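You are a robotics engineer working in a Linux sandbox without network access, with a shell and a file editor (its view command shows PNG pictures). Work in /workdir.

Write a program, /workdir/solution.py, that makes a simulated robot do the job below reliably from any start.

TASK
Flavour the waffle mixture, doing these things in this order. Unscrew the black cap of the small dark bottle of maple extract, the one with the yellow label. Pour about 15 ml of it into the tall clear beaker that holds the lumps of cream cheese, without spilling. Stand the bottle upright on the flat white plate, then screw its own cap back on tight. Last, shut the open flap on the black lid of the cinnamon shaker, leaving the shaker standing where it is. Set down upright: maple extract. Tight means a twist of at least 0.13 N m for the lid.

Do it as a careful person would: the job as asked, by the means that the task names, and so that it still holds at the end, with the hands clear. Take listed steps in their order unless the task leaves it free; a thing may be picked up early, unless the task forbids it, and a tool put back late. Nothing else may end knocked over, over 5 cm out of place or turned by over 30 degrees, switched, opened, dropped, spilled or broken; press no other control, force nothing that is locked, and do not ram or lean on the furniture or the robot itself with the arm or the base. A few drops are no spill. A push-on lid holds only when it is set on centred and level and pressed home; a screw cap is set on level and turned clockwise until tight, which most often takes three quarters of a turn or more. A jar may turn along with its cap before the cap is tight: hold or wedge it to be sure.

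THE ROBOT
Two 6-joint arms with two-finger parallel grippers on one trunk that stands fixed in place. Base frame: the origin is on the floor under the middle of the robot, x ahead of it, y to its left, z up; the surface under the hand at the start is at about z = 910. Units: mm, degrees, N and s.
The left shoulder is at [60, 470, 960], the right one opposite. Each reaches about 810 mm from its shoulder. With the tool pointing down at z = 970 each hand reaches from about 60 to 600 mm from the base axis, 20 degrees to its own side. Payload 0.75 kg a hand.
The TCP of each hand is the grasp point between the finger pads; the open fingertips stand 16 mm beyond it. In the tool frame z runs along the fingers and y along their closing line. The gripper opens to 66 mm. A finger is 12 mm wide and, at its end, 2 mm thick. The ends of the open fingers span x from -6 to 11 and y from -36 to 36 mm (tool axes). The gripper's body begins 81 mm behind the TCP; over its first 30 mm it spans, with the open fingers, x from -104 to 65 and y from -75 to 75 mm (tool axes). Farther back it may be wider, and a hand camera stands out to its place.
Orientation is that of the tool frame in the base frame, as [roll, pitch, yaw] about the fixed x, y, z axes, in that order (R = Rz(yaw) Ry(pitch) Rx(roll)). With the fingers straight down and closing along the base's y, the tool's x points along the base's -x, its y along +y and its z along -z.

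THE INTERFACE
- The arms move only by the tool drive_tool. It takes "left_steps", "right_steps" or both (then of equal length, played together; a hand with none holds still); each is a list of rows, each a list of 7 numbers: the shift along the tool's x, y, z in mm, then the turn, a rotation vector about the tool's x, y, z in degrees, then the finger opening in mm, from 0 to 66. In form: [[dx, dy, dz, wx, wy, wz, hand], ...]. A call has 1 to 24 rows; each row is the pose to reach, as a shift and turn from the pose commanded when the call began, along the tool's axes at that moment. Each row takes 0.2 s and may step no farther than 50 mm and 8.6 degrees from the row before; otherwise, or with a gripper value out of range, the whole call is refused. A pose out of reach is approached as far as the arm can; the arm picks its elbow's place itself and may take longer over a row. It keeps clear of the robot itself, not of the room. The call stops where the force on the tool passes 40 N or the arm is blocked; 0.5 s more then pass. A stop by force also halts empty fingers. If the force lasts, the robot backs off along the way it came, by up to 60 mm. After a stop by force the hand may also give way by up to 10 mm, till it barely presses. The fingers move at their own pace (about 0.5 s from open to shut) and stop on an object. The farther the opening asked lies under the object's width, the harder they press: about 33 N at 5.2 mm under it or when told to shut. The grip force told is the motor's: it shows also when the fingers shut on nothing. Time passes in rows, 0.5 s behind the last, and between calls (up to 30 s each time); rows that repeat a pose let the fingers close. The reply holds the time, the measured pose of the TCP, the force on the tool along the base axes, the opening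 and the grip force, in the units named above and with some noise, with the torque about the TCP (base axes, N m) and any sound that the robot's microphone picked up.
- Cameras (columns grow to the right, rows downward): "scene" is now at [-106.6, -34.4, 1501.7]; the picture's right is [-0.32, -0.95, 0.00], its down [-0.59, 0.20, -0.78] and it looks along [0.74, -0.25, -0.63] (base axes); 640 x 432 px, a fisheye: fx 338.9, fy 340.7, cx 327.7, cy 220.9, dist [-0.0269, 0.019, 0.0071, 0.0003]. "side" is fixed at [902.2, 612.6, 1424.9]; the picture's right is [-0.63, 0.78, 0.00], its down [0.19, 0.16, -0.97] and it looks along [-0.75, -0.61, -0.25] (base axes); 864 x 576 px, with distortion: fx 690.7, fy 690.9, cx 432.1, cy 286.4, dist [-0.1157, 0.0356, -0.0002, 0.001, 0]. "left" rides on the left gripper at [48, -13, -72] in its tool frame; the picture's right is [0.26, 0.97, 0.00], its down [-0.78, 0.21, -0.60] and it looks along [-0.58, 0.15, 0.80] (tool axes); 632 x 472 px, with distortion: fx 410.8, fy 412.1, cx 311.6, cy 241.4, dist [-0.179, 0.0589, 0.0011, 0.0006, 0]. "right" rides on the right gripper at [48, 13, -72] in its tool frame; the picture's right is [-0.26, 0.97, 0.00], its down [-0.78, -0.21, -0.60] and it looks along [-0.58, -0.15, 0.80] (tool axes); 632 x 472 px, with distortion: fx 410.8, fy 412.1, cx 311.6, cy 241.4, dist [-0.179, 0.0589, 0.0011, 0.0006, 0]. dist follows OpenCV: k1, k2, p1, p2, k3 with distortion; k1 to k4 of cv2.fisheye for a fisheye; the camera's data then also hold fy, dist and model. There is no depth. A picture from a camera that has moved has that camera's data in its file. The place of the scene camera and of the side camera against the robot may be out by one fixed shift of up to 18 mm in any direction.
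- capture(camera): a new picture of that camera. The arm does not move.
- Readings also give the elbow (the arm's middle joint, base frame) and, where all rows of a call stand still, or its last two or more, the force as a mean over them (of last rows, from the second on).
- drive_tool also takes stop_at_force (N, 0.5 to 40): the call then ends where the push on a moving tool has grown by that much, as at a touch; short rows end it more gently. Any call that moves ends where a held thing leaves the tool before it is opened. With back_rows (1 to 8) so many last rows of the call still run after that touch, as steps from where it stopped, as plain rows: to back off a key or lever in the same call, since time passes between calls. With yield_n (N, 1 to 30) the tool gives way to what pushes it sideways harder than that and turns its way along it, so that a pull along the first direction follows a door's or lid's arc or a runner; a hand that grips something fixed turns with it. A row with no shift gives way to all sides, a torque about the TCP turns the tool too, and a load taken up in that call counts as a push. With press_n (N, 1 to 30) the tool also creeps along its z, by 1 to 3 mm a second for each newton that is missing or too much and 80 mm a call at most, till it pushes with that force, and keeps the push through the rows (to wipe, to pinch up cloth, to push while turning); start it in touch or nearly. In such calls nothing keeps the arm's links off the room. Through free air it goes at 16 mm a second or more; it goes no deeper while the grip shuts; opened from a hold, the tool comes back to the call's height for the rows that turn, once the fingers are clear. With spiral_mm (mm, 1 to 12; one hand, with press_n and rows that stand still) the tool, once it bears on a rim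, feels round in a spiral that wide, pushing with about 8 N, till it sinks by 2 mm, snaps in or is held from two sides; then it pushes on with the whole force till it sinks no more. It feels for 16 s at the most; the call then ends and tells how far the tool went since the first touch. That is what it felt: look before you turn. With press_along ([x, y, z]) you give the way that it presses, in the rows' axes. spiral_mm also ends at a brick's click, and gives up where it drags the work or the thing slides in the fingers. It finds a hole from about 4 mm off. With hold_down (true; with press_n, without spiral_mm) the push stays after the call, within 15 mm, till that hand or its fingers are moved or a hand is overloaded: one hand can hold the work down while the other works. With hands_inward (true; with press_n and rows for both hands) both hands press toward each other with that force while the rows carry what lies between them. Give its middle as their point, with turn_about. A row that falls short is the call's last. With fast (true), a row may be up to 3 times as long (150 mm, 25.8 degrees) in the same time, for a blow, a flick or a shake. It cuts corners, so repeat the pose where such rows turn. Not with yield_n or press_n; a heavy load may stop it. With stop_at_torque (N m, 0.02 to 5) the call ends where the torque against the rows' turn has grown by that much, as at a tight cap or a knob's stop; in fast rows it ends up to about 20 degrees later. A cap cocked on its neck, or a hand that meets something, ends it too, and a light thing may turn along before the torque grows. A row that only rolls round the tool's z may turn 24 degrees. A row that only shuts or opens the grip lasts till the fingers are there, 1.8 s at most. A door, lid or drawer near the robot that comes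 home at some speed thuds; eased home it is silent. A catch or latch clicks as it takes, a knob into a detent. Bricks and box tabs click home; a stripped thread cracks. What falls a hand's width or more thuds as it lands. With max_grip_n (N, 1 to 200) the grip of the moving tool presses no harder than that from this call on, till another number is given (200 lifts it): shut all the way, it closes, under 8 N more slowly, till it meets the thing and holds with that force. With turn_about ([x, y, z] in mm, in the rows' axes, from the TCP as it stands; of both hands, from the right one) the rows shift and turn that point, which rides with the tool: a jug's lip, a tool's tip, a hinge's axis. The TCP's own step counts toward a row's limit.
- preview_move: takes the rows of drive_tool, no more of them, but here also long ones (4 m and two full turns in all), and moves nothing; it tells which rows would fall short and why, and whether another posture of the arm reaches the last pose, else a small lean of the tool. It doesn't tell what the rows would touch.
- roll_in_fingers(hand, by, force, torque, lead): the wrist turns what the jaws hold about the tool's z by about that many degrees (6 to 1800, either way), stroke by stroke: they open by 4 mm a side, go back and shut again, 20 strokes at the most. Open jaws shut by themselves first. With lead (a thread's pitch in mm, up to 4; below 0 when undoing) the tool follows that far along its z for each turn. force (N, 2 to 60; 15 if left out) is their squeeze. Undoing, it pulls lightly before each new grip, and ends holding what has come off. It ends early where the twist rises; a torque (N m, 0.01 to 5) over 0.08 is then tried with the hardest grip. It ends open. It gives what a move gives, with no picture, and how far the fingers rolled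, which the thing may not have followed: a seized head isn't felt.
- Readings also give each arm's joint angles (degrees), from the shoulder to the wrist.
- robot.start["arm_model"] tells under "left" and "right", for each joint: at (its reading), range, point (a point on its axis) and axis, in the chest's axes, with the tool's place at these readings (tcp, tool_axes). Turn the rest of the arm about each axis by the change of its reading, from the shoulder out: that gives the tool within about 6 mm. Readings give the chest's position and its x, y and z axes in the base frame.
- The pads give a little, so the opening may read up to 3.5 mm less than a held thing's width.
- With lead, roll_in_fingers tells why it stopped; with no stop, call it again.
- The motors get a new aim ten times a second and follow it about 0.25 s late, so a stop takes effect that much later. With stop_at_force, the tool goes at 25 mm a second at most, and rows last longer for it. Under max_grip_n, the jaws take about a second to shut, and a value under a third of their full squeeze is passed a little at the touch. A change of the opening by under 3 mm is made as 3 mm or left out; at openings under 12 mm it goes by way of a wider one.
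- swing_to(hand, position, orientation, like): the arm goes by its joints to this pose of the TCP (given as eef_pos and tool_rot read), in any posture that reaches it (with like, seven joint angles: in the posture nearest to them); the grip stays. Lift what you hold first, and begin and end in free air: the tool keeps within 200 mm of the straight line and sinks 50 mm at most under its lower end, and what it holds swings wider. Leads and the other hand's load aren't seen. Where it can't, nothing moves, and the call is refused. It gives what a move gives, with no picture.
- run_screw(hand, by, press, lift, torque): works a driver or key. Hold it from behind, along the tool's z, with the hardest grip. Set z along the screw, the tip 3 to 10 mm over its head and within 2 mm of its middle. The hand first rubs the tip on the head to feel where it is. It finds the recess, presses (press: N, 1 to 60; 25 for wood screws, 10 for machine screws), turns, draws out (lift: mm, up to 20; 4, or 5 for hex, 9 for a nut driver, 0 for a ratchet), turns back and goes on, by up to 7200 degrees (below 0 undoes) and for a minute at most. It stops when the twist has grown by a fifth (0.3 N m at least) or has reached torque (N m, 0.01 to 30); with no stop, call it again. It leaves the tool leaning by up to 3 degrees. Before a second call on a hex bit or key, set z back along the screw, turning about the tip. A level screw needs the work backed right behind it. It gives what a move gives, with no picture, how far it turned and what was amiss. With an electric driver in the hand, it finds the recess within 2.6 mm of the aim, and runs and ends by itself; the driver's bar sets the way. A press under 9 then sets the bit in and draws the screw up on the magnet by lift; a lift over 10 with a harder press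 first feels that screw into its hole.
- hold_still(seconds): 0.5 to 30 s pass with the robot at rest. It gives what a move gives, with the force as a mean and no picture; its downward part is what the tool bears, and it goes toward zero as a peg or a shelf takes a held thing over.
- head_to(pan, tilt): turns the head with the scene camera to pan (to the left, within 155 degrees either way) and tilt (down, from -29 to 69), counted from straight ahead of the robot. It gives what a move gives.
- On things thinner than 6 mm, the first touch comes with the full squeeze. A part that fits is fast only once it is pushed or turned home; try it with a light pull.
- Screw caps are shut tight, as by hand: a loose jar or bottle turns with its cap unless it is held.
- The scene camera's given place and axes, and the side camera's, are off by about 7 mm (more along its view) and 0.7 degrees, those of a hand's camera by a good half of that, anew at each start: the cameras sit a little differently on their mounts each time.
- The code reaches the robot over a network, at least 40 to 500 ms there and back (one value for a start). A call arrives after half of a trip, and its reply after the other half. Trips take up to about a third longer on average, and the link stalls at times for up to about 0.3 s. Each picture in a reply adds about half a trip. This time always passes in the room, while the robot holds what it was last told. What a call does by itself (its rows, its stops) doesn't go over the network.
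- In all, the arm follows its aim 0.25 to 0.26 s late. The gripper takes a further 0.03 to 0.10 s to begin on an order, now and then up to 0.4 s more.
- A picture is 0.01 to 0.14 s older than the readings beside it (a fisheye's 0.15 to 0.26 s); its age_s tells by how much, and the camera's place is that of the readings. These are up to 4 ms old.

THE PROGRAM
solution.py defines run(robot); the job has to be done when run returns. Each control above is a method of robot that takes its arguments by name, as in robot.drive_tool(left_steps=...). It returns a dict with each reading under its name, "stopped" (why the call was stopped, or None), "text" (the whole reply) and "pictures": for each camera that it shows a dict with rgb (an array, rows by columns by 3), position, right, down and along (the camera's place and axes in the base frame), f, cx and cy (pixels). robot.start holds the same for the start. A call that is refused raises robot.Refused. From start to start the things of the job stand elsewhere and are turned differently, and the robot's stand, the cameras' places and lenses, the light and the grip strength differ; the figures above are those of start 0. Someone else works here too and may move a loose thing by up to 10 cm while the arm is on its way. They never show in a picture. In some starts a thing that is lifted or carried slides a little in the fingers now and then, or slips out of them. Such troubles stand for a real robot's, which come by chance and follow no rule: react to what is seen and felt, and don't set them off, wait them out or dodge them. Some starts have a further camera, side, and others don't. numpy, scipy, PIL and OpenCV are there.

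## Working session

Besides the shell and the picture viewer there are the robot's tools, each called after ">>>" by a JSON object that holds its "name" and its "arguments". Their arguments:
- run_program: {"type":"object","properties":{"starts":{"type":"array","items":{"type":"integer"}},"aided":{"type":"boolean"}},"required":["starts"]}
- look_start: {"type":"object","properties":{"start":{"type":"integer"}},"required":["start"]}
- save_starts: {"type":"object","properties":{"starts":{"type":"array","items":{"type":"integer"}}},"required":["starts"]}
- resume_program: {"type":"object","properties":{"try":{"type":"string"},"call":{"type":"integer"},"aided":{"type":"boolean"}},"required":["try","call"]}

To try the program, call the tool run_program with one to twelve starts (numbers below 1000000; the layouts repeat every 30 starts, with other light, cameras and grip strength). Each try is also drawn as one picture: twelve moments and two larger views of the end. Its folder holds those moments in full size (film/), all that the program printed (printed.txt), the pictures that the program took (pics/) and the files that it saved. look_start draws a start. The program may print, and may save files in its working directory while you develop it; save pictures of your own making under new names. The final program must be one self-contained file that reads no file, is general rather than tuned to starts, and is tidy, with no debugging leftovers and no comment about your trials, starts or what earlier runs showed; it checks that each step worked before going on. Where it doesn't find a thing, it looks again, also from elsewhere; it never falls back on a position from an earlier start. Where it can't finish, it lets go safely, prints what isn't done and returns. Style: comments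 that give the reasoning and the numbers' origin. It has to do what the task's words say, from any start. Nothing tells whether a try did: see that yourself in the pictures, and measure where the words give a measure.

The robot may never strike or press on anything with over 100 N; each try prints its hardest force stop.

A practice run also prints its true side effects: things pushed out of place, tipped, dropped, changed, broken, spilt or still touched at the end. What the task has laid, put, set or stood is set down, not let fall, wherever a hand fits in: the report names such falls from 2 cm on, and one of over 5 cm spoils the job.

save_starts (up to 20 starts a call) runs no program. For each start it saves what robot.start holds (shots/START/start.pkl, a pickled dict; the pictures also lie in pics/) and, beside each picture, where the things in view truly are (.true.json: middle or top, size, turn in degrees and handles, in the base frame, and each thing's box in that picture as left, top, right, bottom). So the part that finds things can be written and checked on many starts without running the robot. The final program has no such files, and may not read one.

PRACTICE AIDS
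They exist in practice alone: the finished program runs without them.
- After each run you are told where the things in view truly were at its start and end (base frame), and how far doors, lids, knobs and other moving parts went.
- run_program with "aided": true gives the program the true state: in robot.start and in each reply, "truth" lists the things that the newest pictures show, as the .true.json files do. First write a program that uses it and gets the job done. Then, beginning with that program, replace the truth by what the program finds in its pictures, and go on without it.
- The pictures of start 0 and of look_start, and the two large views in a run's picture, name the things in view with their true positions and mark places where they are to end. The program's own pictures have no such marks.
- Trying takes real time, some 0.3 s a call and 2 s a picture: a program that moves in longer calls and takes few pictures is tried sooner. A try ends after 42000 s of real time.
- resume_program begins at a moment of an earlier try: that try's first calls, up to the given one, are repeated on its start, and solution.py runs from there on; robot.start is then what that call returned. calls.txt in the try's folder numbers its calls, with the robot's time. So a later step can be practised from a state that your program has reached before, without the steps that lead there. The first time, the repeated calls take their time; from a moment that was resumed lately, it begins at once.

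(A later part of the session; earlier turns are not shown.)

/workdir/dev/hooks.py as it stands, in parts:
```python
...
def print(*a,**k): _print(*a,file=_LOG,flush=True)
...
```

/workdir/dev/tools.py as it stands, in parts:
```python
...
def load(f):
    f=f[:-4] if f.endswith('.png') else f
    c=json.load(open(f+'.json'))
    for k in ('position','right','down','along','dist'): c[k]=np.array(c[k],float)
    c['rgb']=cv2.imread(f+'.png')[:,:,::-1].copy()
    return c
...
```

View /workdir/runs/090_start188/film.png

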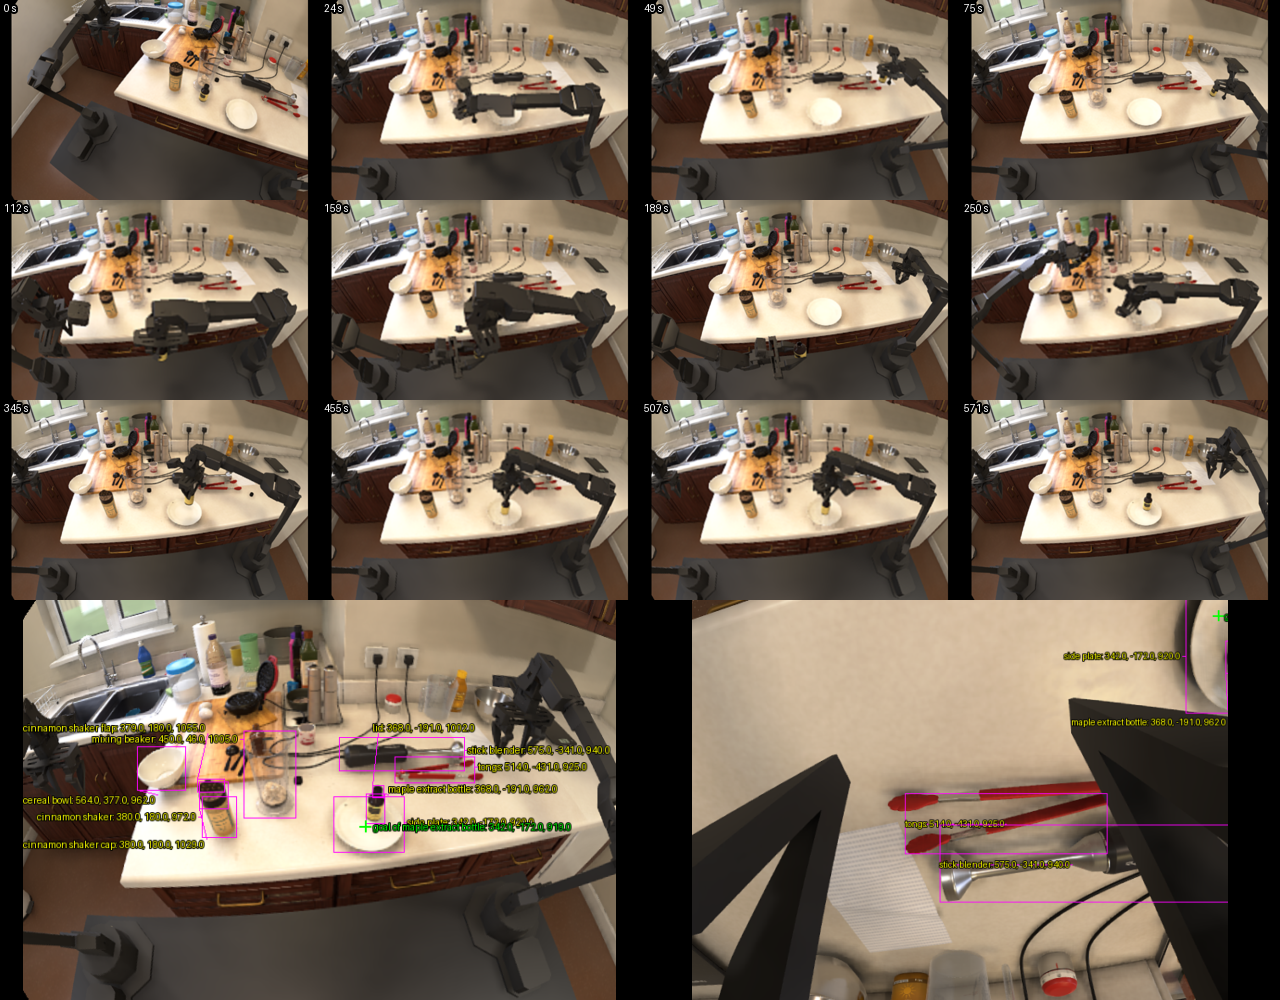

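```bash
cd /workdir; python3 - <<'E'
from PIL import Image
import json
ns=[294,367,373,393,407,408]
ims=[Image.open(f'runs/090_start188/pics/{n}_right.png').convert('RGB') for n in ns]
w,h=ims[0].size
m=Image.new('RGB',(3*w,2*h))
for k,i in enumerate(ims): m.paste(i,((k%3)*w,(k//3)*h))
m.save('m1.png')
for n in ns:
    j=json.load(open(f'runs/090_start188/pics/{n}_right.json')); print(n,j.get('position'),j.get('along'))
E
ls runs/090_start188; sed -n 255,330p runs/090_start188/calls.txt | paste - - - - -
```

```text
294 [388.1, -161.7, 1124.3] [-0.6256, -0.0977, -0.774]
367 [390.0, -159.5, 1082.7] [-0.6361, -0.1135, -0.7633]
373 [388.5, -165.0, 1090.8] [-0.6212, -0.0894, -0.7786]
393 [389.6, -165.4, 1087.8] [-0.6281, -0.0896, -0.773]
407 [390.0, -165.0, 1091.0] [-0.6239, -0.0943, -0.7758]
408 [390.1, -164.9, 1091.1] [-0.6236, -0.0942, -0.7761]
calls.txt
film
film.png
pics
printed.txt
solution.py
255 408.3 s drive_tool	256 410.0 s drive_tool	257 415.1 s drive_tool	258 415.5 s capture	259 416.3 s capture
260 417.9 s drive_tool	261 419.1 s drive_tool	262 420.2 s drive_tool	263 421.3 s drive_tool	264 422.4 s drive_tool
265 423.5 s drive_tool	266 424.6 s drive_tool	267 425.7 s drive_tool	268 426.8 s drive_tool	269 427.9 s drive_tool
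270 429.0 s drive_tool	271 430.1 s drive_tool	272 431.8 s drive_tool	273 432.9 s drive_tool	274 434.0 s drive_tool
275 435.1 s drive_tool	276 436.2 s drive_tool	277 437.3 s drive_tool	278 438.4 s drive_tool	279 439.5 s drive_tool
280 440.6 s drive_tool	281 441.7 s drive_tool	282 442.8 s drive_tool	283 443.9 s drive_tool	284 445.1 s drive_tool
285 446.9 s drive_tool	286 448.1 s drive_tool	287 449.2 s drive_tool	288 450.2 s drive_tool	289 451.4 s drive_tool
290 452.5 s drive_tool	291 453.6 s drive_tool	292 454.7 s drive_tool	293 455.8 s drive_tool	294 457.0 s drive_tool
295 458.1 s drive_tool	296 460.0 s drive_tool	297 461.1 s drive_tool	298 462.2 s drive_tool	299 463.3 s drive_tool
300 464.4 s drive_tool	301 465.5 s drive_tool	302 466.6 s drive_tool	303 467.7 s drive_tool	304 468.8 s drive_tool
305 469.9 s drive_tool	306 471.0 s drive_tool	307 472.1 s drive_tool	308 473.2 s drive_tool	309 474.3 s drive_tool
310 475.4 s drive_tool	311 477.3 s drive_tool	312 478.4 s drive_tool	313 479.5 s drive_tool	314 480.6 s drive_tool
315 481.7 s drive_tool	316 482.9 s drive_tool	317 484.0 s drive_tool	318 485.1 s drive_tool	319 486.2 s drive_tool
320 487.3 s drive_tool	321 488.4 s drive_tool	322 489.5 s drive_tool	323 490.6 s drive_tool	324 491.8 s drive_tool
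325 492.9 s drive_tool	326 494.0 s drive_tool	327 495.7 s drive_tool	328 496.8 s drive_tool	329 497.2 s capture
330 499.6 s drive_tool				
```

View /workdir/m1.png

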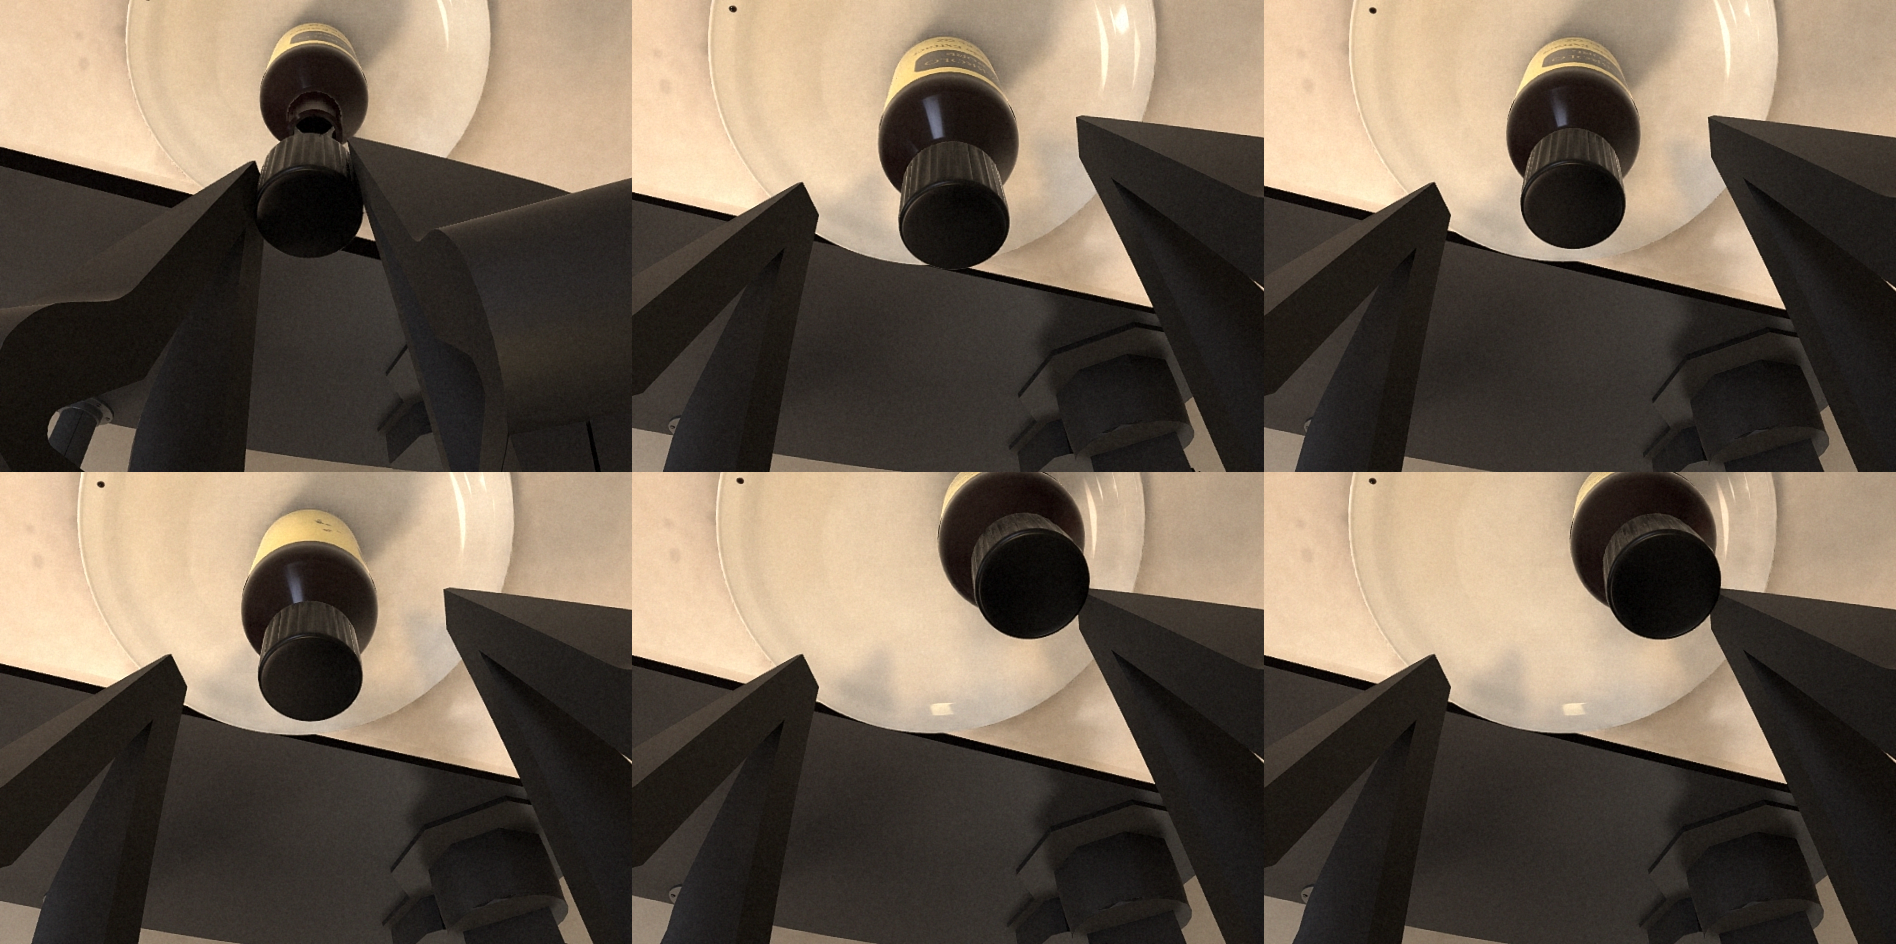

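```bash
cd /workdir; cp solution.py final_090.py; cat > solution.py <<'E'
def run(robot):
    s=robot.start
    print(s['text'][:900])
    r=robot.capture(camera='right')
    for t in r.get('truth',[]):
        if any(k in str(t)[:80] for k in ('maple','lid','plate')): print(str(t)[:200])
    print({k:r[k] for k in r if k.startswith('right_')})
E
sed -n 150,372p src/c_arm.py
```

```text
        return self.posture(tcp, axes) is not None

    def leaning(self, tcp, axes):
        """A pose in free air, with the fingers tipped outward if it is out of reach otherwise."""
        tipped = (matrix(angle * heading(self.azimuth(tcp) - 90)) @ axes for angle in range(0, 16, 3))
        return tcp, next((other for other in tipped if self.reaches(tcp, other)), axes)

    def needed(self, tcp, axes, near=None):
        joints = self.posture(tcp, axes, near)
        if joints is None:
            raise Trouble(f"the {self.side} hand cannot reach {np.round(tcp).tolist()}")
        return joints

    def clearance(self, joints, obstacles):
        """Least distance of forearm, hand and load from upright cylinders (x, y, radius, top)."""
        tcp, axes, pivots, _ = self.forward(np.atleast_2d(joints))
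        fingers = [(2, side * (self.gap / 2 + 0.8 * radius - 4), z, radius) for side in (-1, 1)
                   for z, radius in ((8, 10), (-14, 14), (-40, 18), (-66, 22))]
        local = np.array(fingers + HAND + self.load, float)
        forearm = [pivots[:, [4]] + share * (pivots[:, [2]] - pivots[:, [4]]) for share in (0.2, 0.4, 0.6)]
        centres = np.concatenate([tcp[:, None] + local[:, :3] @ axes.transpose(0, 2, 1), *forearm], 1)
        obstacles = np.array(obstacles, float)
        aside = np.linalg.norm(centres[..., None, :2] - obstacles[:, :2], axis=-1) - obstacles[:, 2]
        above = centres[..., None, 2] - obstacles[:, 3]
        distance = np.where((aside > 0) & (above > 0), np.hypot(aside, above), np.maximum(aside, above))
        return (distance.min(-1) - np.r_[local[:, 3], 45, 45, 45]).min(-1)

    def drive(self, *waypoints, speed=150.0, turn=40.0, rest=0, **options):
        """Command a path through joint waypoints; speed in mm/s, turn in degrees/s."""
        path = [self.order]
        for goal in waypoints:
            places, turns = self.forward(np.linspace(path[-1], goal, 9))[:2]
            seconds = 8 * max(np.linalg.norm(np.diff(places, axis=0), axis=1).max() / speed,
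                              np.linalg.norm(vector(turns[:-1].transpose(0, 2, 1) @ turns[1:]), axis=1).max() / turn)
            path += list(np.linspace(path[-1], goal, max(1, math.ceil(seconds / 0.2)) + 1)[1:])
        path = np.array(path[1:] + [path[-1]] * rest)
        for first in range(0, len(path), 24):
            tcp, axes = self.forward(self.order - self.askew)[:2]
            places, turns = self.forward(path[first:first + 24] - self.askew)[:2]
            rows = np.column_stack([(places - tcp) @ axes, vector(axes.T @ turns), np.full(len(places), self.opening)])
            reply = self.link.call("drive_tool", **{f"{self.side}_steps": rows.tolist()}, **options)
            self.order = path[first:first + 24][-1]
            if self.fell_short(reply):
                return False
        return True

    def fell_short(self, reply):
        if not reply["stopped"] and "out of reach" not in reply["text"]:
            return False
        self.order = self.joints
        if "left the tool" in reply["text"]:
            raise Lost(f"the {self.side} hand has lost what it held")
        return True

    def move(self, *waypoints, stops=3, **how):
        """Drive through free air, with the order leading each joint by what its friction needs.
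        With the arm stretched, that friction alone can read as 40 N; then the move is taken up again."""
        now = self.joints
        change = waypoints[-1] - (now, *waypoints)[-2]
        way, moving = ((change > 0).astype(int), np.arange(6)), np.abs(change) > 0.02
        lead = np.where(moving, self.lead[way], self.order - now)
        if self.drive(*(joints + lead for joints in waypoints), **how):
            self.lead[way] += moving * np.clip(self.order - self.joints - self.lead[way], -0.6, 0.6)
        elif stops and self.order[2] < 65:
            detours = [norm(self.order - a) + norm(self.order - b) - norm(a - b)
                       for a, b in zip((now, *waypoints), waypoints)]
            self.move(*waypoints[np.argmin(detours):], stops=stops - 1, speed=40)
        else:
            raise Trouble(f"the {self.side} arm was stopped on its way")

    def swing(self, joints, splits=2):
        """For moves that straighten the wrist on the way, where rows would stall. A swing for
        which the robot finds no way is made in halves."""
        tcp, axes = self.forward(joints - self.askew)[:2]
        try:
            reply = self.link.call("swing_to", hand=self.side, position=tcp.tolist(),
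                                   orientation=Rotation.from_matrix(axes).as_euler("xyz", degrees=True).tolist(),
                                   like=np.insert(joints - self.askew, 2, 0).tolist())
        except self.link.robot.Refused:
            if not splits:
                raise
            self.swing((self.joints + joints) / 2, splits - 1)
            return self.swing(joints, splits - 1)
        self.order = np.array(joints)
        if self.fell_short(reply):
            raise Trouble(f"the {self.side} arm was stopped on its way")

    def go(self, tcp, axes, within=4.0, **how):
        """Along a straight line to a pose nearby, and on to within so many mm of it."""
        start, joints, goal = self.tcp, self.joints, self.needed(tcp, axes)
        shares = np.linspace(0, 1, 2 + int(norm(tcp - start) / 60))[1:]
        on_way = joints + shares[:, None] * (goal - joints)
        self.move(*(self.solve(start + share * (tcp - start), self.forward(guess)[1], guess)[0]
                    for share, guess in zip(shares, on_way)), **how)
        self.trim(tcp, axes, within)

    def trim(self, tcp, axes, within):
        """The shoulder sticks too much for small steps, so these are left to the other joints and
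        the last millimetres to the wrist, at the cost of a slight lean."""
        for _ in range(5):
            miss = tcp - self.tcp
            if norm(miss[:2]) < within and abs(miss[2]) < max(within, 2):
                break
            if norm(miss) > 5:
                self.move(self.solve(tcp, axes, self.joints)[0])
            else:
                arm = norm(miss[:2]) > 2.5 or abs(miss[2]) > max(within, 2)
                self.move(self.solve(tcp, axes, self.joints, 3, lever=40, free=[arm, 0, arm, 1, 1, 1])[0])

    def travel(self, goal, obstacles, speed=150.0):
        """To a posture, 35 mm clear of everything where the two ends leave that much: the places
        of things and the hand's own are each good to about 15 mm."""
        start = self.joints

        def judge(vias):
            points = np.array([start, *vias, goal])
            path = np.concatenate([np.linspace(a, b, 16) for a, b in zip(points, points[1:])])
            clear = self.clearance(path, obstacles)
            strides = np.linalg.norm(np.diff(self.forward(path)[0], axis=0), axis=1)
            lawful = np.all((vias > self.limits[:, 0] + 1) & (vias < self.limits[:, 1] - 1) & (vias[:, [2]] > 24))
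            return strides @ (1 + np.maximum(35 - clear[1:], 0) ** 2 / 20) if lawful else np.inf, clear

        vias = np.linspace(start, goal, 4)[1:3]
        cost, clear = judge(vias)
        enough = min(35, clear[0], clear[-1])
        direct = clear.min() > enough - 1
        random = np.random.default_rng(0)
        for spread in [] if direct else np.geomspace(25, 2, 300):
            # The wrist undoes what shoulder and elbow add to the pitch, so a load stays upright.
            a, b, c = random.normal(0, spread, (3, 2)) * (random.random(2) < 0.7)
            other = vias + np.column_stack([a, b, c, 0 * a, -b - c, 0 * a])
            if (verdict := judge(other))[0] < cost:
                vias, (cost, clear) = other, verdict
        if clear.min() < min(15, enough - 5):
            raise Trouble(f"the {self.side} hand finds no clear way")
        route = [goal] if direct else [*vias, goal]
        if all(start[4] * joints[4] > 0 for joints in route):
            self.move(*route, speed=speed)
        else:
            for joints in route:
                self.swing(joints)

    def shift(self, offset, roll=0.0, **how):
        """Change the order as it stands, with no regard to friction: for moves in contact."""
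        tcp, axes = self.forward(self.order)[:2]
        return self.drive(self.solve(tcp + offset, axes, self.order)[0] + self.rolled(roll), **how)

    def rolled(self, angle):
        """The change of the joints that rolls the tool about its z."""
        return np.r_[np.zeros(5), angle * np.sign(self.hinges[5] @ self.tool[1][:, 2])]

    def roll_to(self, joint_angle):
        self.drive(np.r_[self.order[:5], joint_angle], turn=110)

    def shoulder_step(self):
        """The change of the shoulder alone that lowers the hand by 1 mm. It moves on a slight arc,
        but without the sideways scatter of the other joints' friction."""
        return np.array([0, math.degrees(1 / norm(flat(self.tcp - self.shoulder))), 0, 0, 0, 0])

    def on_arc(self, joints, height):
        """The pose, so much higher, from which the shoulder alone brings the hand to a posture."""
        return self.forward(joints - height * self.shoulder_step())[:2]

    def descend(self, tcp, axes, within, **how):
        """Like go, but true in height too, where trimming up and down overshoots by 4 mm."""
        self.go(*self.on_arc(self.needed(tcp, axes), 5), within, **how)
        self.sink_to(tcp[2] - 0.5)

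    def sink_to(self, height):
        for _ in range(8):
            if self.tcp[2] < height + 1.5:
                break
            self.drive(self.order + min(self.tcp[2] - height, 6) * self.shoulder_step())

    def pressing(self):
        """The downward push. The elbow's friction makes the force reading jump along the line from
        shoulder to wrist, by 20 N in a stretched arm, so only the part across that line is used."""
        force, line = np.array(self.read("force")), self.forward(self.joints)[2][4] - self.shoulder
        return force[2] - line[2] * (force @ flat(line)) / norm(flat(line)) ** 2

    def lower(self, most, by_shoulder=False):
        """Go on downward till something bears the hand, which then stays put and falls behind its
        order. 5 mm behind are about 6 N, and more than a free joint's scatter. Where the load slides
        up between the fingers instead, the force tells; sinking freely it reads about 7 N."""
        tcp, axes = self.forward(self.order)[:2]
        step = self.shoulder_step() if by_shoulder else self.solve(tcp - UP, axes, self.order)[0] - self.order
        height, ordered, sunk = self.tcp[2], 0, [0]
        for count in range(int(most / 3) + 12):
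            stuck = sunk[-1] < 1 and count < 5  # up to 15 mm of order go into breaking the shoulder free
            self.drive(self.order + 3 * step)
            sunk.append(height - self.tcp[2])
            ordered = sunk[-1] if stuck else ordered + 3
            if (ordered - sunk[-1] > 5 and sunk[-1] - sunk[-3] < 1.5) or self.pressing() > 19:
                self.drive(self.order - np.clip(ordered - sunk[-1] - 2, 1, 6) * step)
                return True
            if sunk[-1] > most:
                break
        return False

    def push(self, more, roll=0.0, **how):
        """Push straight down by so many newtons more. Ordering a lower place would also push
        sideways, so each joint is wound up by its own share; they take up to 6 N m to the degree."""
        tcp, _, pivots, hinges = self.forward(self.joints)
        levers = np.cross(hinges, tcp - pivots) @ -UP / 1000
        return self.drive(self.order + more * levers / 6 + self.rolled(roll), **how)

    def bear_down(self, force, roll=0.0):
        """One step toward a steady push with this force."""
        return self.push(np.clip(force - self.pressing(), -12, 9), roll)

    def set_fingers(self, opening):
        self.opening = opening
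        self.drive(self.order, rest=2)
        if opening:
            self.load = []

    def holds(self, width):
        """The pads give, and the fingers bend round what lies deep between them."""
        return 0.78 * width < self.gap < width + 2

    def check_hold(self, width):
        if not self.holds(width):
            raise Lost(f"the {self.side} hand has lost what it held")
```

>>> {"name": "resume_program", "arguments": {"try": "090_start188", "call": 363, "aided": true}}

```text
start 188: the program ran to its end; ended at 553 s after 1 calls; force stops 1, the hardest at 40 N; side effects: extract/cap is still touched; picture: runs/091_start188/film.png
truly, at the start (base frame, mm): maple extract bottle middle [364.0, 30.0, 955.0], turned -102.0 degrees; mixing beaker middle [450.0, 46.0, 1005.0], turned -90.0 degrees; side plate middle [342.0, -172.0, 920.0], turned 19.0 degrees; cinnamon shaker flap middle [379.0, 180.0, 1055.0], turned to 88.0 degrees (shut 0.0, open 110.0); tongs middle [514.0, -431.0, 925.0], turned -90.0 degrees; cinnamon shaker cap middle [380.0, 180.0, 1029.0], turned -90.0 degrees; cereal bowl middle [564.0, 377.0, 962.0], turned -90.0 degrees; cinnamon shaker middle [380.0, 180.0, 972.0], turned -90.0 degrees; stick blender middle [575.0, -341.0, 940.0], turned -90.0 degrees; blender button middle [575.0, -232.0, 969.0], slid to -0.0 (shut 0.0, open 3.0); paper towel middle [640.0, -638.0, 911.0], its own corners [[503.0, -568.0, 911.0], [508.0, -718.0, 911.0], [777.0, -708.0, 911.0], [772.0, -558.0, 911.0]], 100% lying open
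truly, at the end (base frame, mm): maple extract bottle middle [342.0, -176.0, 962.0], turned -110.0 degrees; mixing beaker middle [450.0, 46.0, 1005.0], turned -90.0 degrees; side plate middle [342.0, -172.0, 920.0], turned 19.0 degrees; cinnamon shaker flap middle [379.0, 180.0, 1055.0], turned to 88.0 degrees (shut 0.0, open 110.0); lid middle [341.0, -176.0, 1002.0], turned -46.0 degrees; blender button middle [575.0, -232.0, 969.0], slid to -0.0 (shut 0.0, open 3.0); cream cheese slice middle [436.0, 46.0, 971.0]; sweetener bottle cap middle [518.0, -15.0, 917.0], turned -90.0 degrees; stick blender middle [575.0, -341.0, 940.0], turned -90.0 degrees; cream cheese lump middle [450.0, 50.0, 939.0]; left gadget drawer middle [447.0, -293.0, 758.0], slid to 0.0 (shut 0.0, open 360.0); tongs middle [514.0, -431.0, 925.0], turned -90.0 degrees; cinnamon shaker cap middle [380.0, 180.0, 1029.0], turned -90.0 degrees; cereal bowl middle [564.0, 377.0, 962.0], turned -90.0 degrees; cinnamon shaker middle [380.0, 180.0, 972.0], turned -90.0 degrees; blender cord middle [695.0, -213.0, 931.0]
truly, parts that move: cinnamon shaker flap turns from 0 (shut) to 110 (open) degrees: 88 at the start, 88 to 88 on the way, 88 at the end; blender button slides from 0 (shut) to 3 (open) mm: -0 at the start, -0 to -0 on the way, -0 at the end; cutlery drawer slides from 0 (shut) to 360 (open) mm: 0 at the start, 0 to 0 on the way, 0 at the end; left gadget drawer slides from 0 (shut) to 360 (open) mm: 0 at the start, 0 to 0 on the way, 0 at the end; right gadget drawer slides from 0 (shut) to 360 (open) mm: 0 at the start, 0 to 0 on the way, 0 at the end
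clock: 552.1
left_eef_pos: [296.9, 469.0, 1168.5]
left_tool_rot: [-179.9, 1.5, -179.9]
left_force: [0.1, -1.0, -0.2]
left_wrist_torque: [0.0, 0.02, 0.03]
left_finger_gap: 65.9
left_grip_force: 0.1
left_joint angles: [0.2, -20.4, 0.0, 89.7, 0.0, 109.3, 0.3]
left_elbow: [10.9, 470.0, 1261.9]
right_eef_pos: [333.6, -173.2, 1016.4]
right_tool_rot: [174.9, 0.7, -123.6]
right_force: [-5.5, -5.2, -0.4]
right_wrist_torque: [0.13, -0.11, -0.11]
right_finger_gap: 21.4
right_grip_force: 30.3
right_joint angles: [44.8, 9.1, 0.0, 86.9, 5.2, 84.4, -12.2]
right_elbow: [135.0, -394.9, 1247.1]
right joints allow a turn about the tool's z of: [180.0, -160.0]
chest position: [0.1, -0.1, 960.0]
chest axes: [[1.0, 0.0, 0.0001], [0.0, 1.0, 0.0], [-0.0001, 0.0, 1.0]]
head pan, tilt: [-7.9, 46.9]
stops so far: 1, the hardest at 40 N
stopped in row 1 (right hand): the force on the tool passed its limit at 40 N (
{'name': 'maple extract bottle', 'centre': [341.0, -176.0, 962.0], 'size': [40.0, 40.0, 91.0], 'yaw': -110.0, 'tilt': 1, 'foot_top_z': [916.0, 1008.0]}
{'name': 'side plate', 'centre': [342.0, -172.0, 920.0], 'size': [170.0, 167.0, 20.0], 'yaw': 19.0, 'tilt': 0, 'foot_top_z': [910.0, 930.0]}
{'name': 'lid', 'centre': [341.0, -176.0, 1002.0], 'size': [23.0, 23.0, 18.0], 'yaw': -46.0, 'tilt': 1, 'foot_top_z': [993.0, 1011.0]}
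{'name': 'blender button', 'centre': [575.0, -232.0, 969.0], 'moves': 'slides', 'axis': [0.0, 0.0, -1.0], 'now': -0.0, 'shut_open': [0.0, 3.0]}
{}
```

>>> {"name": "resume_program", "arguments": {"try": "090_start188", "call": 365, "aided": true}}

```text
start 188: the program ran to its end; ended at 556 s after 1 calls; force stops 1, the hardest at 40 N; side effects: extract/cap is still touched; picture: runs/092_start188/film.png
truly, at the start (base frame, mm): maple extract bottle middle [364.0, 30.0, 955.0], turned -102.0 degrees; mixing beaker middle [450.0, 46.0, 1005.0], turned -90.0 degrees; side plate middle [342.0, -172.0, 920.0], turned 19.0 degrees; cinnamon shaker flap middle [379.0, 180.0, 1055.0], turned to 88.0 degrees (shut 0.0, open 110.0); tongs middle [514.0, -431.0, 925.0], turned -90.0 degrees; cinnamon shaker cap middle [380.0, 180.0, 1029.0], turned -90.0 degrees; cereal bowl middle [564.0, 377.0, 962.0], turned -90.0 degrees; cinnamon shaker middle [380.0, 180.0, 972.0], turned -90.0 degrees; stick blender middle [575.0, -341.0, 940.0], turned -90.0 degrees; blender button middle [575.0, -232.0, 969.0], slid to -0.0 (shut 0.0, open 3.0); paper towel middle [640.0, -638.0, 911.0], its own corners [[503.0, -568.0, 911.0], [508.0, -718.0, 911.0], [777.0, -708.0, 911.0], [772.0, -558.0, 911.0]], 100% lying open
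truly, at the end (base frame, mm): maple extract bottle middle [365.0, -189.0, 963.0], turned -105.0 degrees; mixing beaker middle [450.0, 46.0, 1005.0], turned -90.0 degrees; side plate middle [342.0, -172.0, 920.0], turned 19.0 degrees; cinnamon shaker flap middle [379.0, 180.0, 1055.0], turned to 88.0 degrees (shut 0.0, open 110.0); lid middle [363.0, -188.0, 1003.0], turned -41.0 degrees; blender button middle [575.0, -232.0, 969.0], slid to -0.0 (shut 0.0, open 3.0); cream cheese slice middle [436.0, 46.0, 971.0]; sweetener bottle cap middle [518.0, -15.0, 917.0], turned -90.0 degrees; stick blender middle [575.0, -341.0, 940.0], turned -90.0 degrees; cream cheese lump middle [450.0, 50.0, 939.0]; left gadget drawer middle [447.0, -293.0, 758.0], slid to 0.0 (shut 0.0, open 360.0); tongs middle [514.0, -431.0, 925.0], turned -90.0 degrees; cinnamon shaker cap middle [380.0, 180.0, 1029.0], turned -90.0 degrees; cereal bowl middle [564.0, 377.0, 962.0], turned -90.0 degrees; cinnamon shaker middle [380.0, 180.0, 972.0], turned -90.0 degrees; blender cord middle [695.0, -213.0, 931.0]
truly, parts that move: cinnamon shaker flap turns from 0 (shut) to 110 (open) degrees: 88 at the start, 88 to 88 on the way, 88 at the end; blender button slides from 0 (shut) to 3 (open) mm: -0 at the start, -0 to -0 on the way, -0 at the end; left gadget drawer slides from 0 (shut) to 360 (open) mm: 0 at the start, 0 to 0 on the way, 0 at the end
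clock: 555.3
left_eef_pos: [296.9, 469.0, 1168.5]
left_tool_rot: [-179.9, 1.5, -179.9]
left_force: [0.2, -1.0, -0.2]
left_mean force: [0.07, 0.11, 0.12]
left_wrist_torque: [-0.03, -0.02, 0.01]
left_finger_gap: 65.9
left_grip_force: 0.1
left_joint angles: [0.2, -20.4, 0.0, 89.7, 0.0, 109.3, 0.3]
left_elbow: [11.1, 470.1, 1262.0]
right_eef_pos: [337.6, -172.8, 1020.5]
right_tool_rot: [174.9, 1.5, -123.1]
right_force: [-7.9, -6.5, -7.4]
right_mean force: [-6.23, -5.56, -4.87]
right_wrist_torque: [0.23, -0.08, 0.0]
right_finger_gap: 65.9
right_grip_force: 0.1
right_joint angles: [44.4, 9.1, 0.0, 86.2, 5.3, 84.4, -13.1]
right_elbow: [135.9, -396.0, 1247.0]
right joints allow a turn about the tool's z of: [180.0, -160.0]
chest position: [0.1, -0.1, 960.0]
chest axes: [[1.0, 0.0, 0.0], [0.0, 1.0, 0.0], [0.0, 0.0, 1.0]]
head pan, tilt: [-7.9, 46.9]
stops so far: 1, the hardest at 40 N
{'name': 'maple extract bottle', 'centre': [365.0, -189.0, 963.0], 'size': [40.0, 40.0, 91.0], 'yaw': -105.0, 'tilt': 4, 'foot_top_z': [916.0, 1010.0]}
{'name': 'side plate', 'centre': [342.0, -172.0, 920.0], 'size': [170.0, 167.0, 20.0], 'yaw': 19.0, 'tilt': 0, 'foot_top_z': [910.0, 930.0]}
{'name': 'lid', 'centre': [363.0, -188.0, 1003.0], 'size': [23.0, 23.0, 18.0], 'yaw': -41.0, 'tilt': 4, 'foot_top_z': [993.0, 1012.0]}
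{'name': 'blender button', 'centre': [575.0, -232.0, 969.0], 'moves': 'slides', 'axis': [0.0, 0.0, -1.0], 'now': -0.0, 'shut_open': [0.0, 3.0]}
{}
```

```bash
cd /workdir; sed -n 1,150p src/c_arm.py; cat dev/hooks.py | cut -c1-220; cat /tmp/ed.py
```

```text
# -------------------------------------------------------------------------------------- arms

JOINTS = [0, 1, 3, 4, 5, 6]  # of the seven readings, the third is a joint that these arms lack
OPEN = 66.0
# Spheres (x, y, z, radius) in tool axes round the given gripper body, its camera and the wrist.
HAND = [(0, -52, -101, 25), (0, 52, -101, 25), (0, 0, -105, 30), (-42, 0, -108, 30),
        (-76, 0, -108, 32), (50, 0, -92, 30), (0, 0, -145, 45), (0, 0, -195, 45)]


class Link:
    """The robot, with its newest readings kept at hand."""

    def __init__(self, robot):
        self.robot, self.last, self.heard = robot, robot.start, set()

    def call(self, name, **arguments):
        reply = getattr(self.robot, name)(**arguments)
        if "clock" in reply:
            self.last = reply
        for line in reply["text"].splitlines():
            if line.startswith("heard"):
                self.heard.update(sound for sound in ("click", "thud") if sound in line)
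        return reply

    def look(self, camera):
        return View(self.call("capture", camera=camera)["pictures"][camera])


class Arm:
    """One arm. It is commanded in its joints, through rows that follow the joints' path, so that
    the wrist's roll and the elbow never take a surprising way round."""

    def __init__(self, link, side):
        self.link, self.side = link, side
        model = link.robot.start["arm_model"][side]
        chest = np.array(link.last["chest position"], float)
        chest_axes = np.array(link.last["chest axes"], float)
        self.zero = np.array(model["at"], float)[JOINTS]
        self.limits = np.array(model["range"], float)[JOINTS]
        self.pivots = chest + np.array(model["point"], float)[JOINTS] @ chest_axes
        self.hinges = unit(np.array(model["axis"], float)[JOINTS] @ chest_axes)
        self.tool = (chest + np.array(model["tcp"], float) @ chest_axes,
                     Rotation.from_matrix((np.array(model["tool_axes"], float) @ chest_axes).T).as_matrix())
        self.shoulder = self.pivots[1]
        self.askew = np.zeros(6)  # how far each joint truly stands beyond its reading
        self.order = self.joints  # the joint angles last commanded
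        # By how much the order has to lead each joint as its angle falls (row 0) or grows
        # (row 1). Only the shoulder, lifting the arm, sticks by much; the rest is learnt.
        self.lead = np.array([[-0.2, -1.5, -0.3, 0, -0.2, 0], [0.2, 0, 0, 0, 0, 0]])
        self.opening = OPEN  # as last commanded
        camera = View(link.robot.start["pictures"][side])
        self.eye, self.eye_axes = (camera.eye - self.tcp) @ self.axes, camera.axes @ self.axes
        self.eye_trust = 0.5
        self.load = []  # spheres like HAND, round what the fingers hold

    def read(self, name):
        return self.link.last[f"{self.side}_{name}"]

    @property
    def joints(self):
        """The joint readings, sharpened by the tool's reading, which is the steadier."""
        axes = Rotation.from_euler("xyz", self.read("tool_rot"), degrees=True).as_matrix()
        rough = np.array(self.read("joint angles"))[JOINTS]
        return self.solve(np.array(self.read("eef_pos")), axes, rough, 4, 10)[0] + self.askew

    @property
    def tcp(self):
        return self.forward(self.joints)[0]

    @property
    def axes(self):
        return self.forward(self.joints)[1]

    @property
    def gap(self):
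        return self.read("finger_gap")

    def azimuth(self, point):
        return bearing(point - self.shoulder)

    def look(self):
        """The camera is up to 10 mm off its given place. The open fingers, which it has in view,
        tell by how much, as soon as they stand out against something pale."""
        view, tcp, axes = self.link.look(self.side), self.tcp, self.axes
        view.eye, view.axes = tcp + axes @ self.eye, self.eye_axes @ axes.T
        if self.gap > OPEN - 2 and self.eye_trust < 0.93:
            offset, score = view.finger_offset(tcp, axes, self.gap)
            if score > self.eye_trust:
                self.eye, self.eye_trust = self.eye - offset, score
                view.eye = tcp + axes @ self.eye
        view.hide_fingers(tcp, axes, self.gap)
        return view

    def in_hand(self, thing):
        return Found((thing.foot - self.tcp) @ self.axes, thing.axis @ self.axes, thing.score)

    def in_room(self, thing):
        return Found(self.tcp + self.axes @ thing.foot, self.axes @ thing.axis, thing.score)

    def plumb(self, standing):
        """What stands on the counter is upright, so its seeming lean is the wrist's unread one.
        Takes that into account from now on, and gives the thing's place anew."""
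        seen, hinges = self.in_hand(standing), self.forward(self.joints)[3]
        change = np.zeros(6)
        change[3:5] = np.linalg.lstsq(hinges[3:5, :2].T, vector(between(standing.axis, UP))[:2], rcond=0.3)[0]
        self.askew, self.order = self.askew + change, self.order + change
        return self.in_room(seen)

    def forward(self, joints):
        """The tool's place and axes, and each joint's pivot and hinge, for one posture or many."""
        steps = matrix((self.hinges * (joints - self.zero)[..., None]).reshape(-1, 3))
        steps = np.moveaxis(steps.reshape(joints.shape + (3, 3)), -3, 0)
        turn, shift, pivots, hinges = np.eye(3), 0.0, [], []
        for pivot, hinge, step in zip(self.pivots, self.hinges, steps):
            shift = shift + turn @ pivot
            turn = turn @ step
            pivots.append(shift + 0 * turn[..., 0])
            hinges.append(turn @ hinge)
            shift = shift - turn @ pivot
        return turn @ self.tool[0] + shift, turn @ self.tool[1], np.stack(pivots, -2), np.stack(hinges, -2)

    def solve(self, tcp, axes, joints, rounds=40, damping=4, lever=200, free=1):
        """Damped least squares from the given joints, of which only the free ones move.
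        A radian of the tool's turn counts as lever mm; 200 is the hand's length."""
        for _ in range(rounds):
            place, turn, pivots, hinges = self.forward(joints)
            error = np.r_[tcp - place, lever * np.radians(vector(axes @ turn.T))]
            if norm(error) < 0.02:
                break
            slopes = np.vstack([np.cross(hinges, place - pivots).T, lever * hinges.T]) * free
            step = np.degrees(slopes.T @ np.linalg.solve(slopes @ slopes.T + damping ** 2 * np.eye(6), error))
            joints = joints + step / max(1, np.abs(step).max() / 20)
        return joints, norm(error)

    def posture(self, tcp, axes, near=None):
        """Elbow-up joint angles for a pose, with the wrist nearest to near's; None if out of reach."""
        near = self.order if near is None else near
        wrist = tcp - 200 * axes[:, 2]
        turn = self.zero[0] + self.hinges[0, 2] * self.azimuth(wrist)
        joints, error = self.solve(tcp, axes, np.array([turn, 0, 95, 0, near[4], near[5]]))
        if abs(joints[5]) > 174:
            joints[5] -= math.copysign(360, joints[5])
        # The elbow is straight at 11 degrees; near that the arm cannot correct its sag.
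        usable = (np.all((joints > self.limits[:, 0] + 1) & (joints < self.limits[:, 1] - 1))
                  and joints[2] > 24 and abs(joints[3]) < 80)
        return joints if error < 0.5 and usable else None

    def reaches(self, tcp, axes):
        return self.posture(tcp, axes) is not None

# ======== development harness
FINAL=run
import pickle, base64, time as _time, traceback
np.set_printoptions(precision=1,suppress=True,linewidth=200)
_LOG=open('log.txt','w'); _print=print
def print(*a,**k): _print(*a,file=_LOG,flush=True)
DEV=dict(n=0,truth={},pic=None)
_call=Link.call
def _c(self,name,**kw):
    r=_call(self,name,**kw); DEV['n']+=1
    if 'clock' in r: DEV['t']=r['clock']
    for t in r.get('truth',[]) or []: DEV['truth'][t['name']]=t
    if r.get('stopped'): print('   STOP',DEV['n'],r['stopped'])
    for l in r['text'].split('\n'):
        if (name!='capture' or 'heard' in l) and not l.startswith(('left_','right_','clock','chest','head ','stops so far','stopped in')) and l.strip() and 'joints allow' not in l: print('    >',DEV['n'],l[:200])
    if name=='capture': DEV['pic']=(DEV['n'],kw['camera'])
    if 'clock' in r: CALLS.append((DEV['n'],name,{k:v for k,v in r.items() if k not in('pictures','text','truth')}))
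    return r
CALLS=[]
Link.call=_c
SHAPES={id(v):k for k,v in list(globals().items()) if isinstance(v,Shape)}
FINDS=[]
_find=View.find
def _f(self,shape,centre,reach,*a,**k):
    f=_find(self,shape,centre,reach,*a,**k)
    FINDS.append((DEV['pic'],SHAPES.get(id(shape)),np.array(centre),f.foot,f.axis,f.score))
    if DEV['pic'][1]!='scene' or VERBOSE: print('   find',DEV['pic'],SHAPES.get(id(shape)),'%.2f'%f.score,f.foot,'d',f.foot-centre,'lean',f.axis[:2]*57.3)
    return f
View.find=_f
_al=Arm.look
def _al2(self):
    v=_al(self); LOOKS.append(dict(n=DEV['n'],side=self.side,pos=np.array(v.camera['position']),eye=v.eye,vaxes=v.axes,tcp=self.tcp,axes=self.axes,gap=self.gap,truth=dict(DEV['truth']))); return v
LOOKS=[]
Arm.look=_al2
def tru(*names):
    T=DEV['truth']; out=[]
    for n in names or ('maple extract bottle','lid'):
        if n in T: out.append('%s %s y%s t%s'%(n[:6],T[n]['centre'],T[n].get('yaw'),T[n].get('tilt')))
    if 'lid' in T and 'maple extract bottle' in T: out.append('rel %d'%((T['lid']['yaw']-T['maple extract bottle']['yaw']+180)%360-180))
    return ' | '.join(out)
def show(a,tag=''): print('  ',tag,DEV['n'],a.side,a.tcp,'q',a.joints,'lead',a.order-a.joints,'gap',a.gap,'F',a.read('force'),'T',a.read('wrist_torque')[2])
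_sf=Arm.set_fingers
def _s(self,o): _sf(self,o); show(self,'fingers %d'%o)
Arm.set_fingers=_s
_bd=Arm.bear_down
def _b(self,f,roll=0.):
    r=_bd(self,f,roll)
    if WATCH: self.link.look('scene')
    print('   bear',DEV['n'],f,'F',self.read('force'),'T',self.read('wrist_torque')[2],self.tcp,'q6 %.0f'%self.joints[5],'lean',self.axes[:2,2]*57.3,tru('maple extract bottle') if WATCH else ''); return r
Arm.bear_down=_b
_lo=Arm.lower
def _l(self,*a,**k):
    t=self.tcp
    if WATCH: self.link.look('scene'); print('      before',tru())
    r=_lo(self,*a,**k)
    if WATCH: self.link.look('scene')
    print('   lower',DEV['n'],r,t,'by',self.tcp-t,tru() if WATCH else ''); return r
Arm.lower=_l
def freeze(job):
    def enc(v):
        if isinstance(v,Arm): return ('@arm',v.side)
        if isinstance(v,Found): return ('@found',v.foot,v.axis,v.score)
        if isinstance(v,dict): return {enc(k):enc(x) for k,x in v.items()}
        return v
    return dict(job={k:enc(v) for k,v in job.__dict__.items() if k not in('link','left','right')},
        arms={a.side:{k:enc(v) for k,v in a.__dict__.items() if k!='link'} for a in (job.left,job.right)},last={k:v for k,v in job.link.last.items() if k not in('pictures','truth')},n=DEV['n'])
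def thaw(robot,st):
    job=Job.__new__(Job); job.link=Link(robot)
    if 'clock' not in robot.start: job.link.last=st['last']
    def dec(v):
        if isinstance(v,tuple) and len(v) and isinstance(v[0],str) and v[0]=='@arm': return getattr(job,v[1])
        if isinstance(v,tuple) and len(v) and isinstance(v[0],str) and v[0]=='@found': return Found(*v[1:])
        if isinstance(v,dict): return {dec(k):dec(x) for k,x in v.items()}
        return v
    for s,d in st['arms'].items():
        a=Arm.__new__(Arm); a.__dict__.update({k:dec(v) for k,v in d.items()}); a.link=job.link; setattr(job,s,a)
    job.__dict__.update({k:dec(v) for k,v in st['job'].items()}); DEV['n']=st['n']
    return job
def run(robot):
    job=thaw(robot,pickle.loads(base64.b64decode(STATE))) if STATE else Job(robot)
    try:
        for name in PLAN:
            t=_time.time()
            (getattr(job,name) if hasattr(job,name) else lambda: globals()[name](job))()
            print('==',name,'call',DEV['n'],'t',DEV.get('t'),'real %d'%(_time.time()-t),tru())
            pickle.dump(freeze(job),open('state_%s.pkl'%name,'wb'))
    except Exception:
        print("FAIL",name,[(f.name,f.lineno) for f in traceback.extract_tb(__import__("sys").exc_info()[2])][1:],traceback.format_exc().split("\n")[-2]); _print(traceback.format_exc()[-80:]); show(job.left); show(job.rig
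        for c in ('scene','left','right'): job.link.look(c)
    pickle.dump((CALLS,FINDS),open('log.pkl','wb')); pickle.dump(LOOKS,open('looks.pkl','wb'))
def sub(path, old, new, count=1):
    s=open(path).read()
    assert s.count(old)>=1, (path, old[:60])
    assert count!=1 or s.count(old)==1, ('many', path, old[:60])
    open(path,'w').write(s.replace(old,new))
def between(path, a, b, new):
    s=open(path).read(); i=s.index(a); j=s.index(b,i+1) if b else len(s)
    open(path,'w').write(s[:i]+new+s[j:])
```

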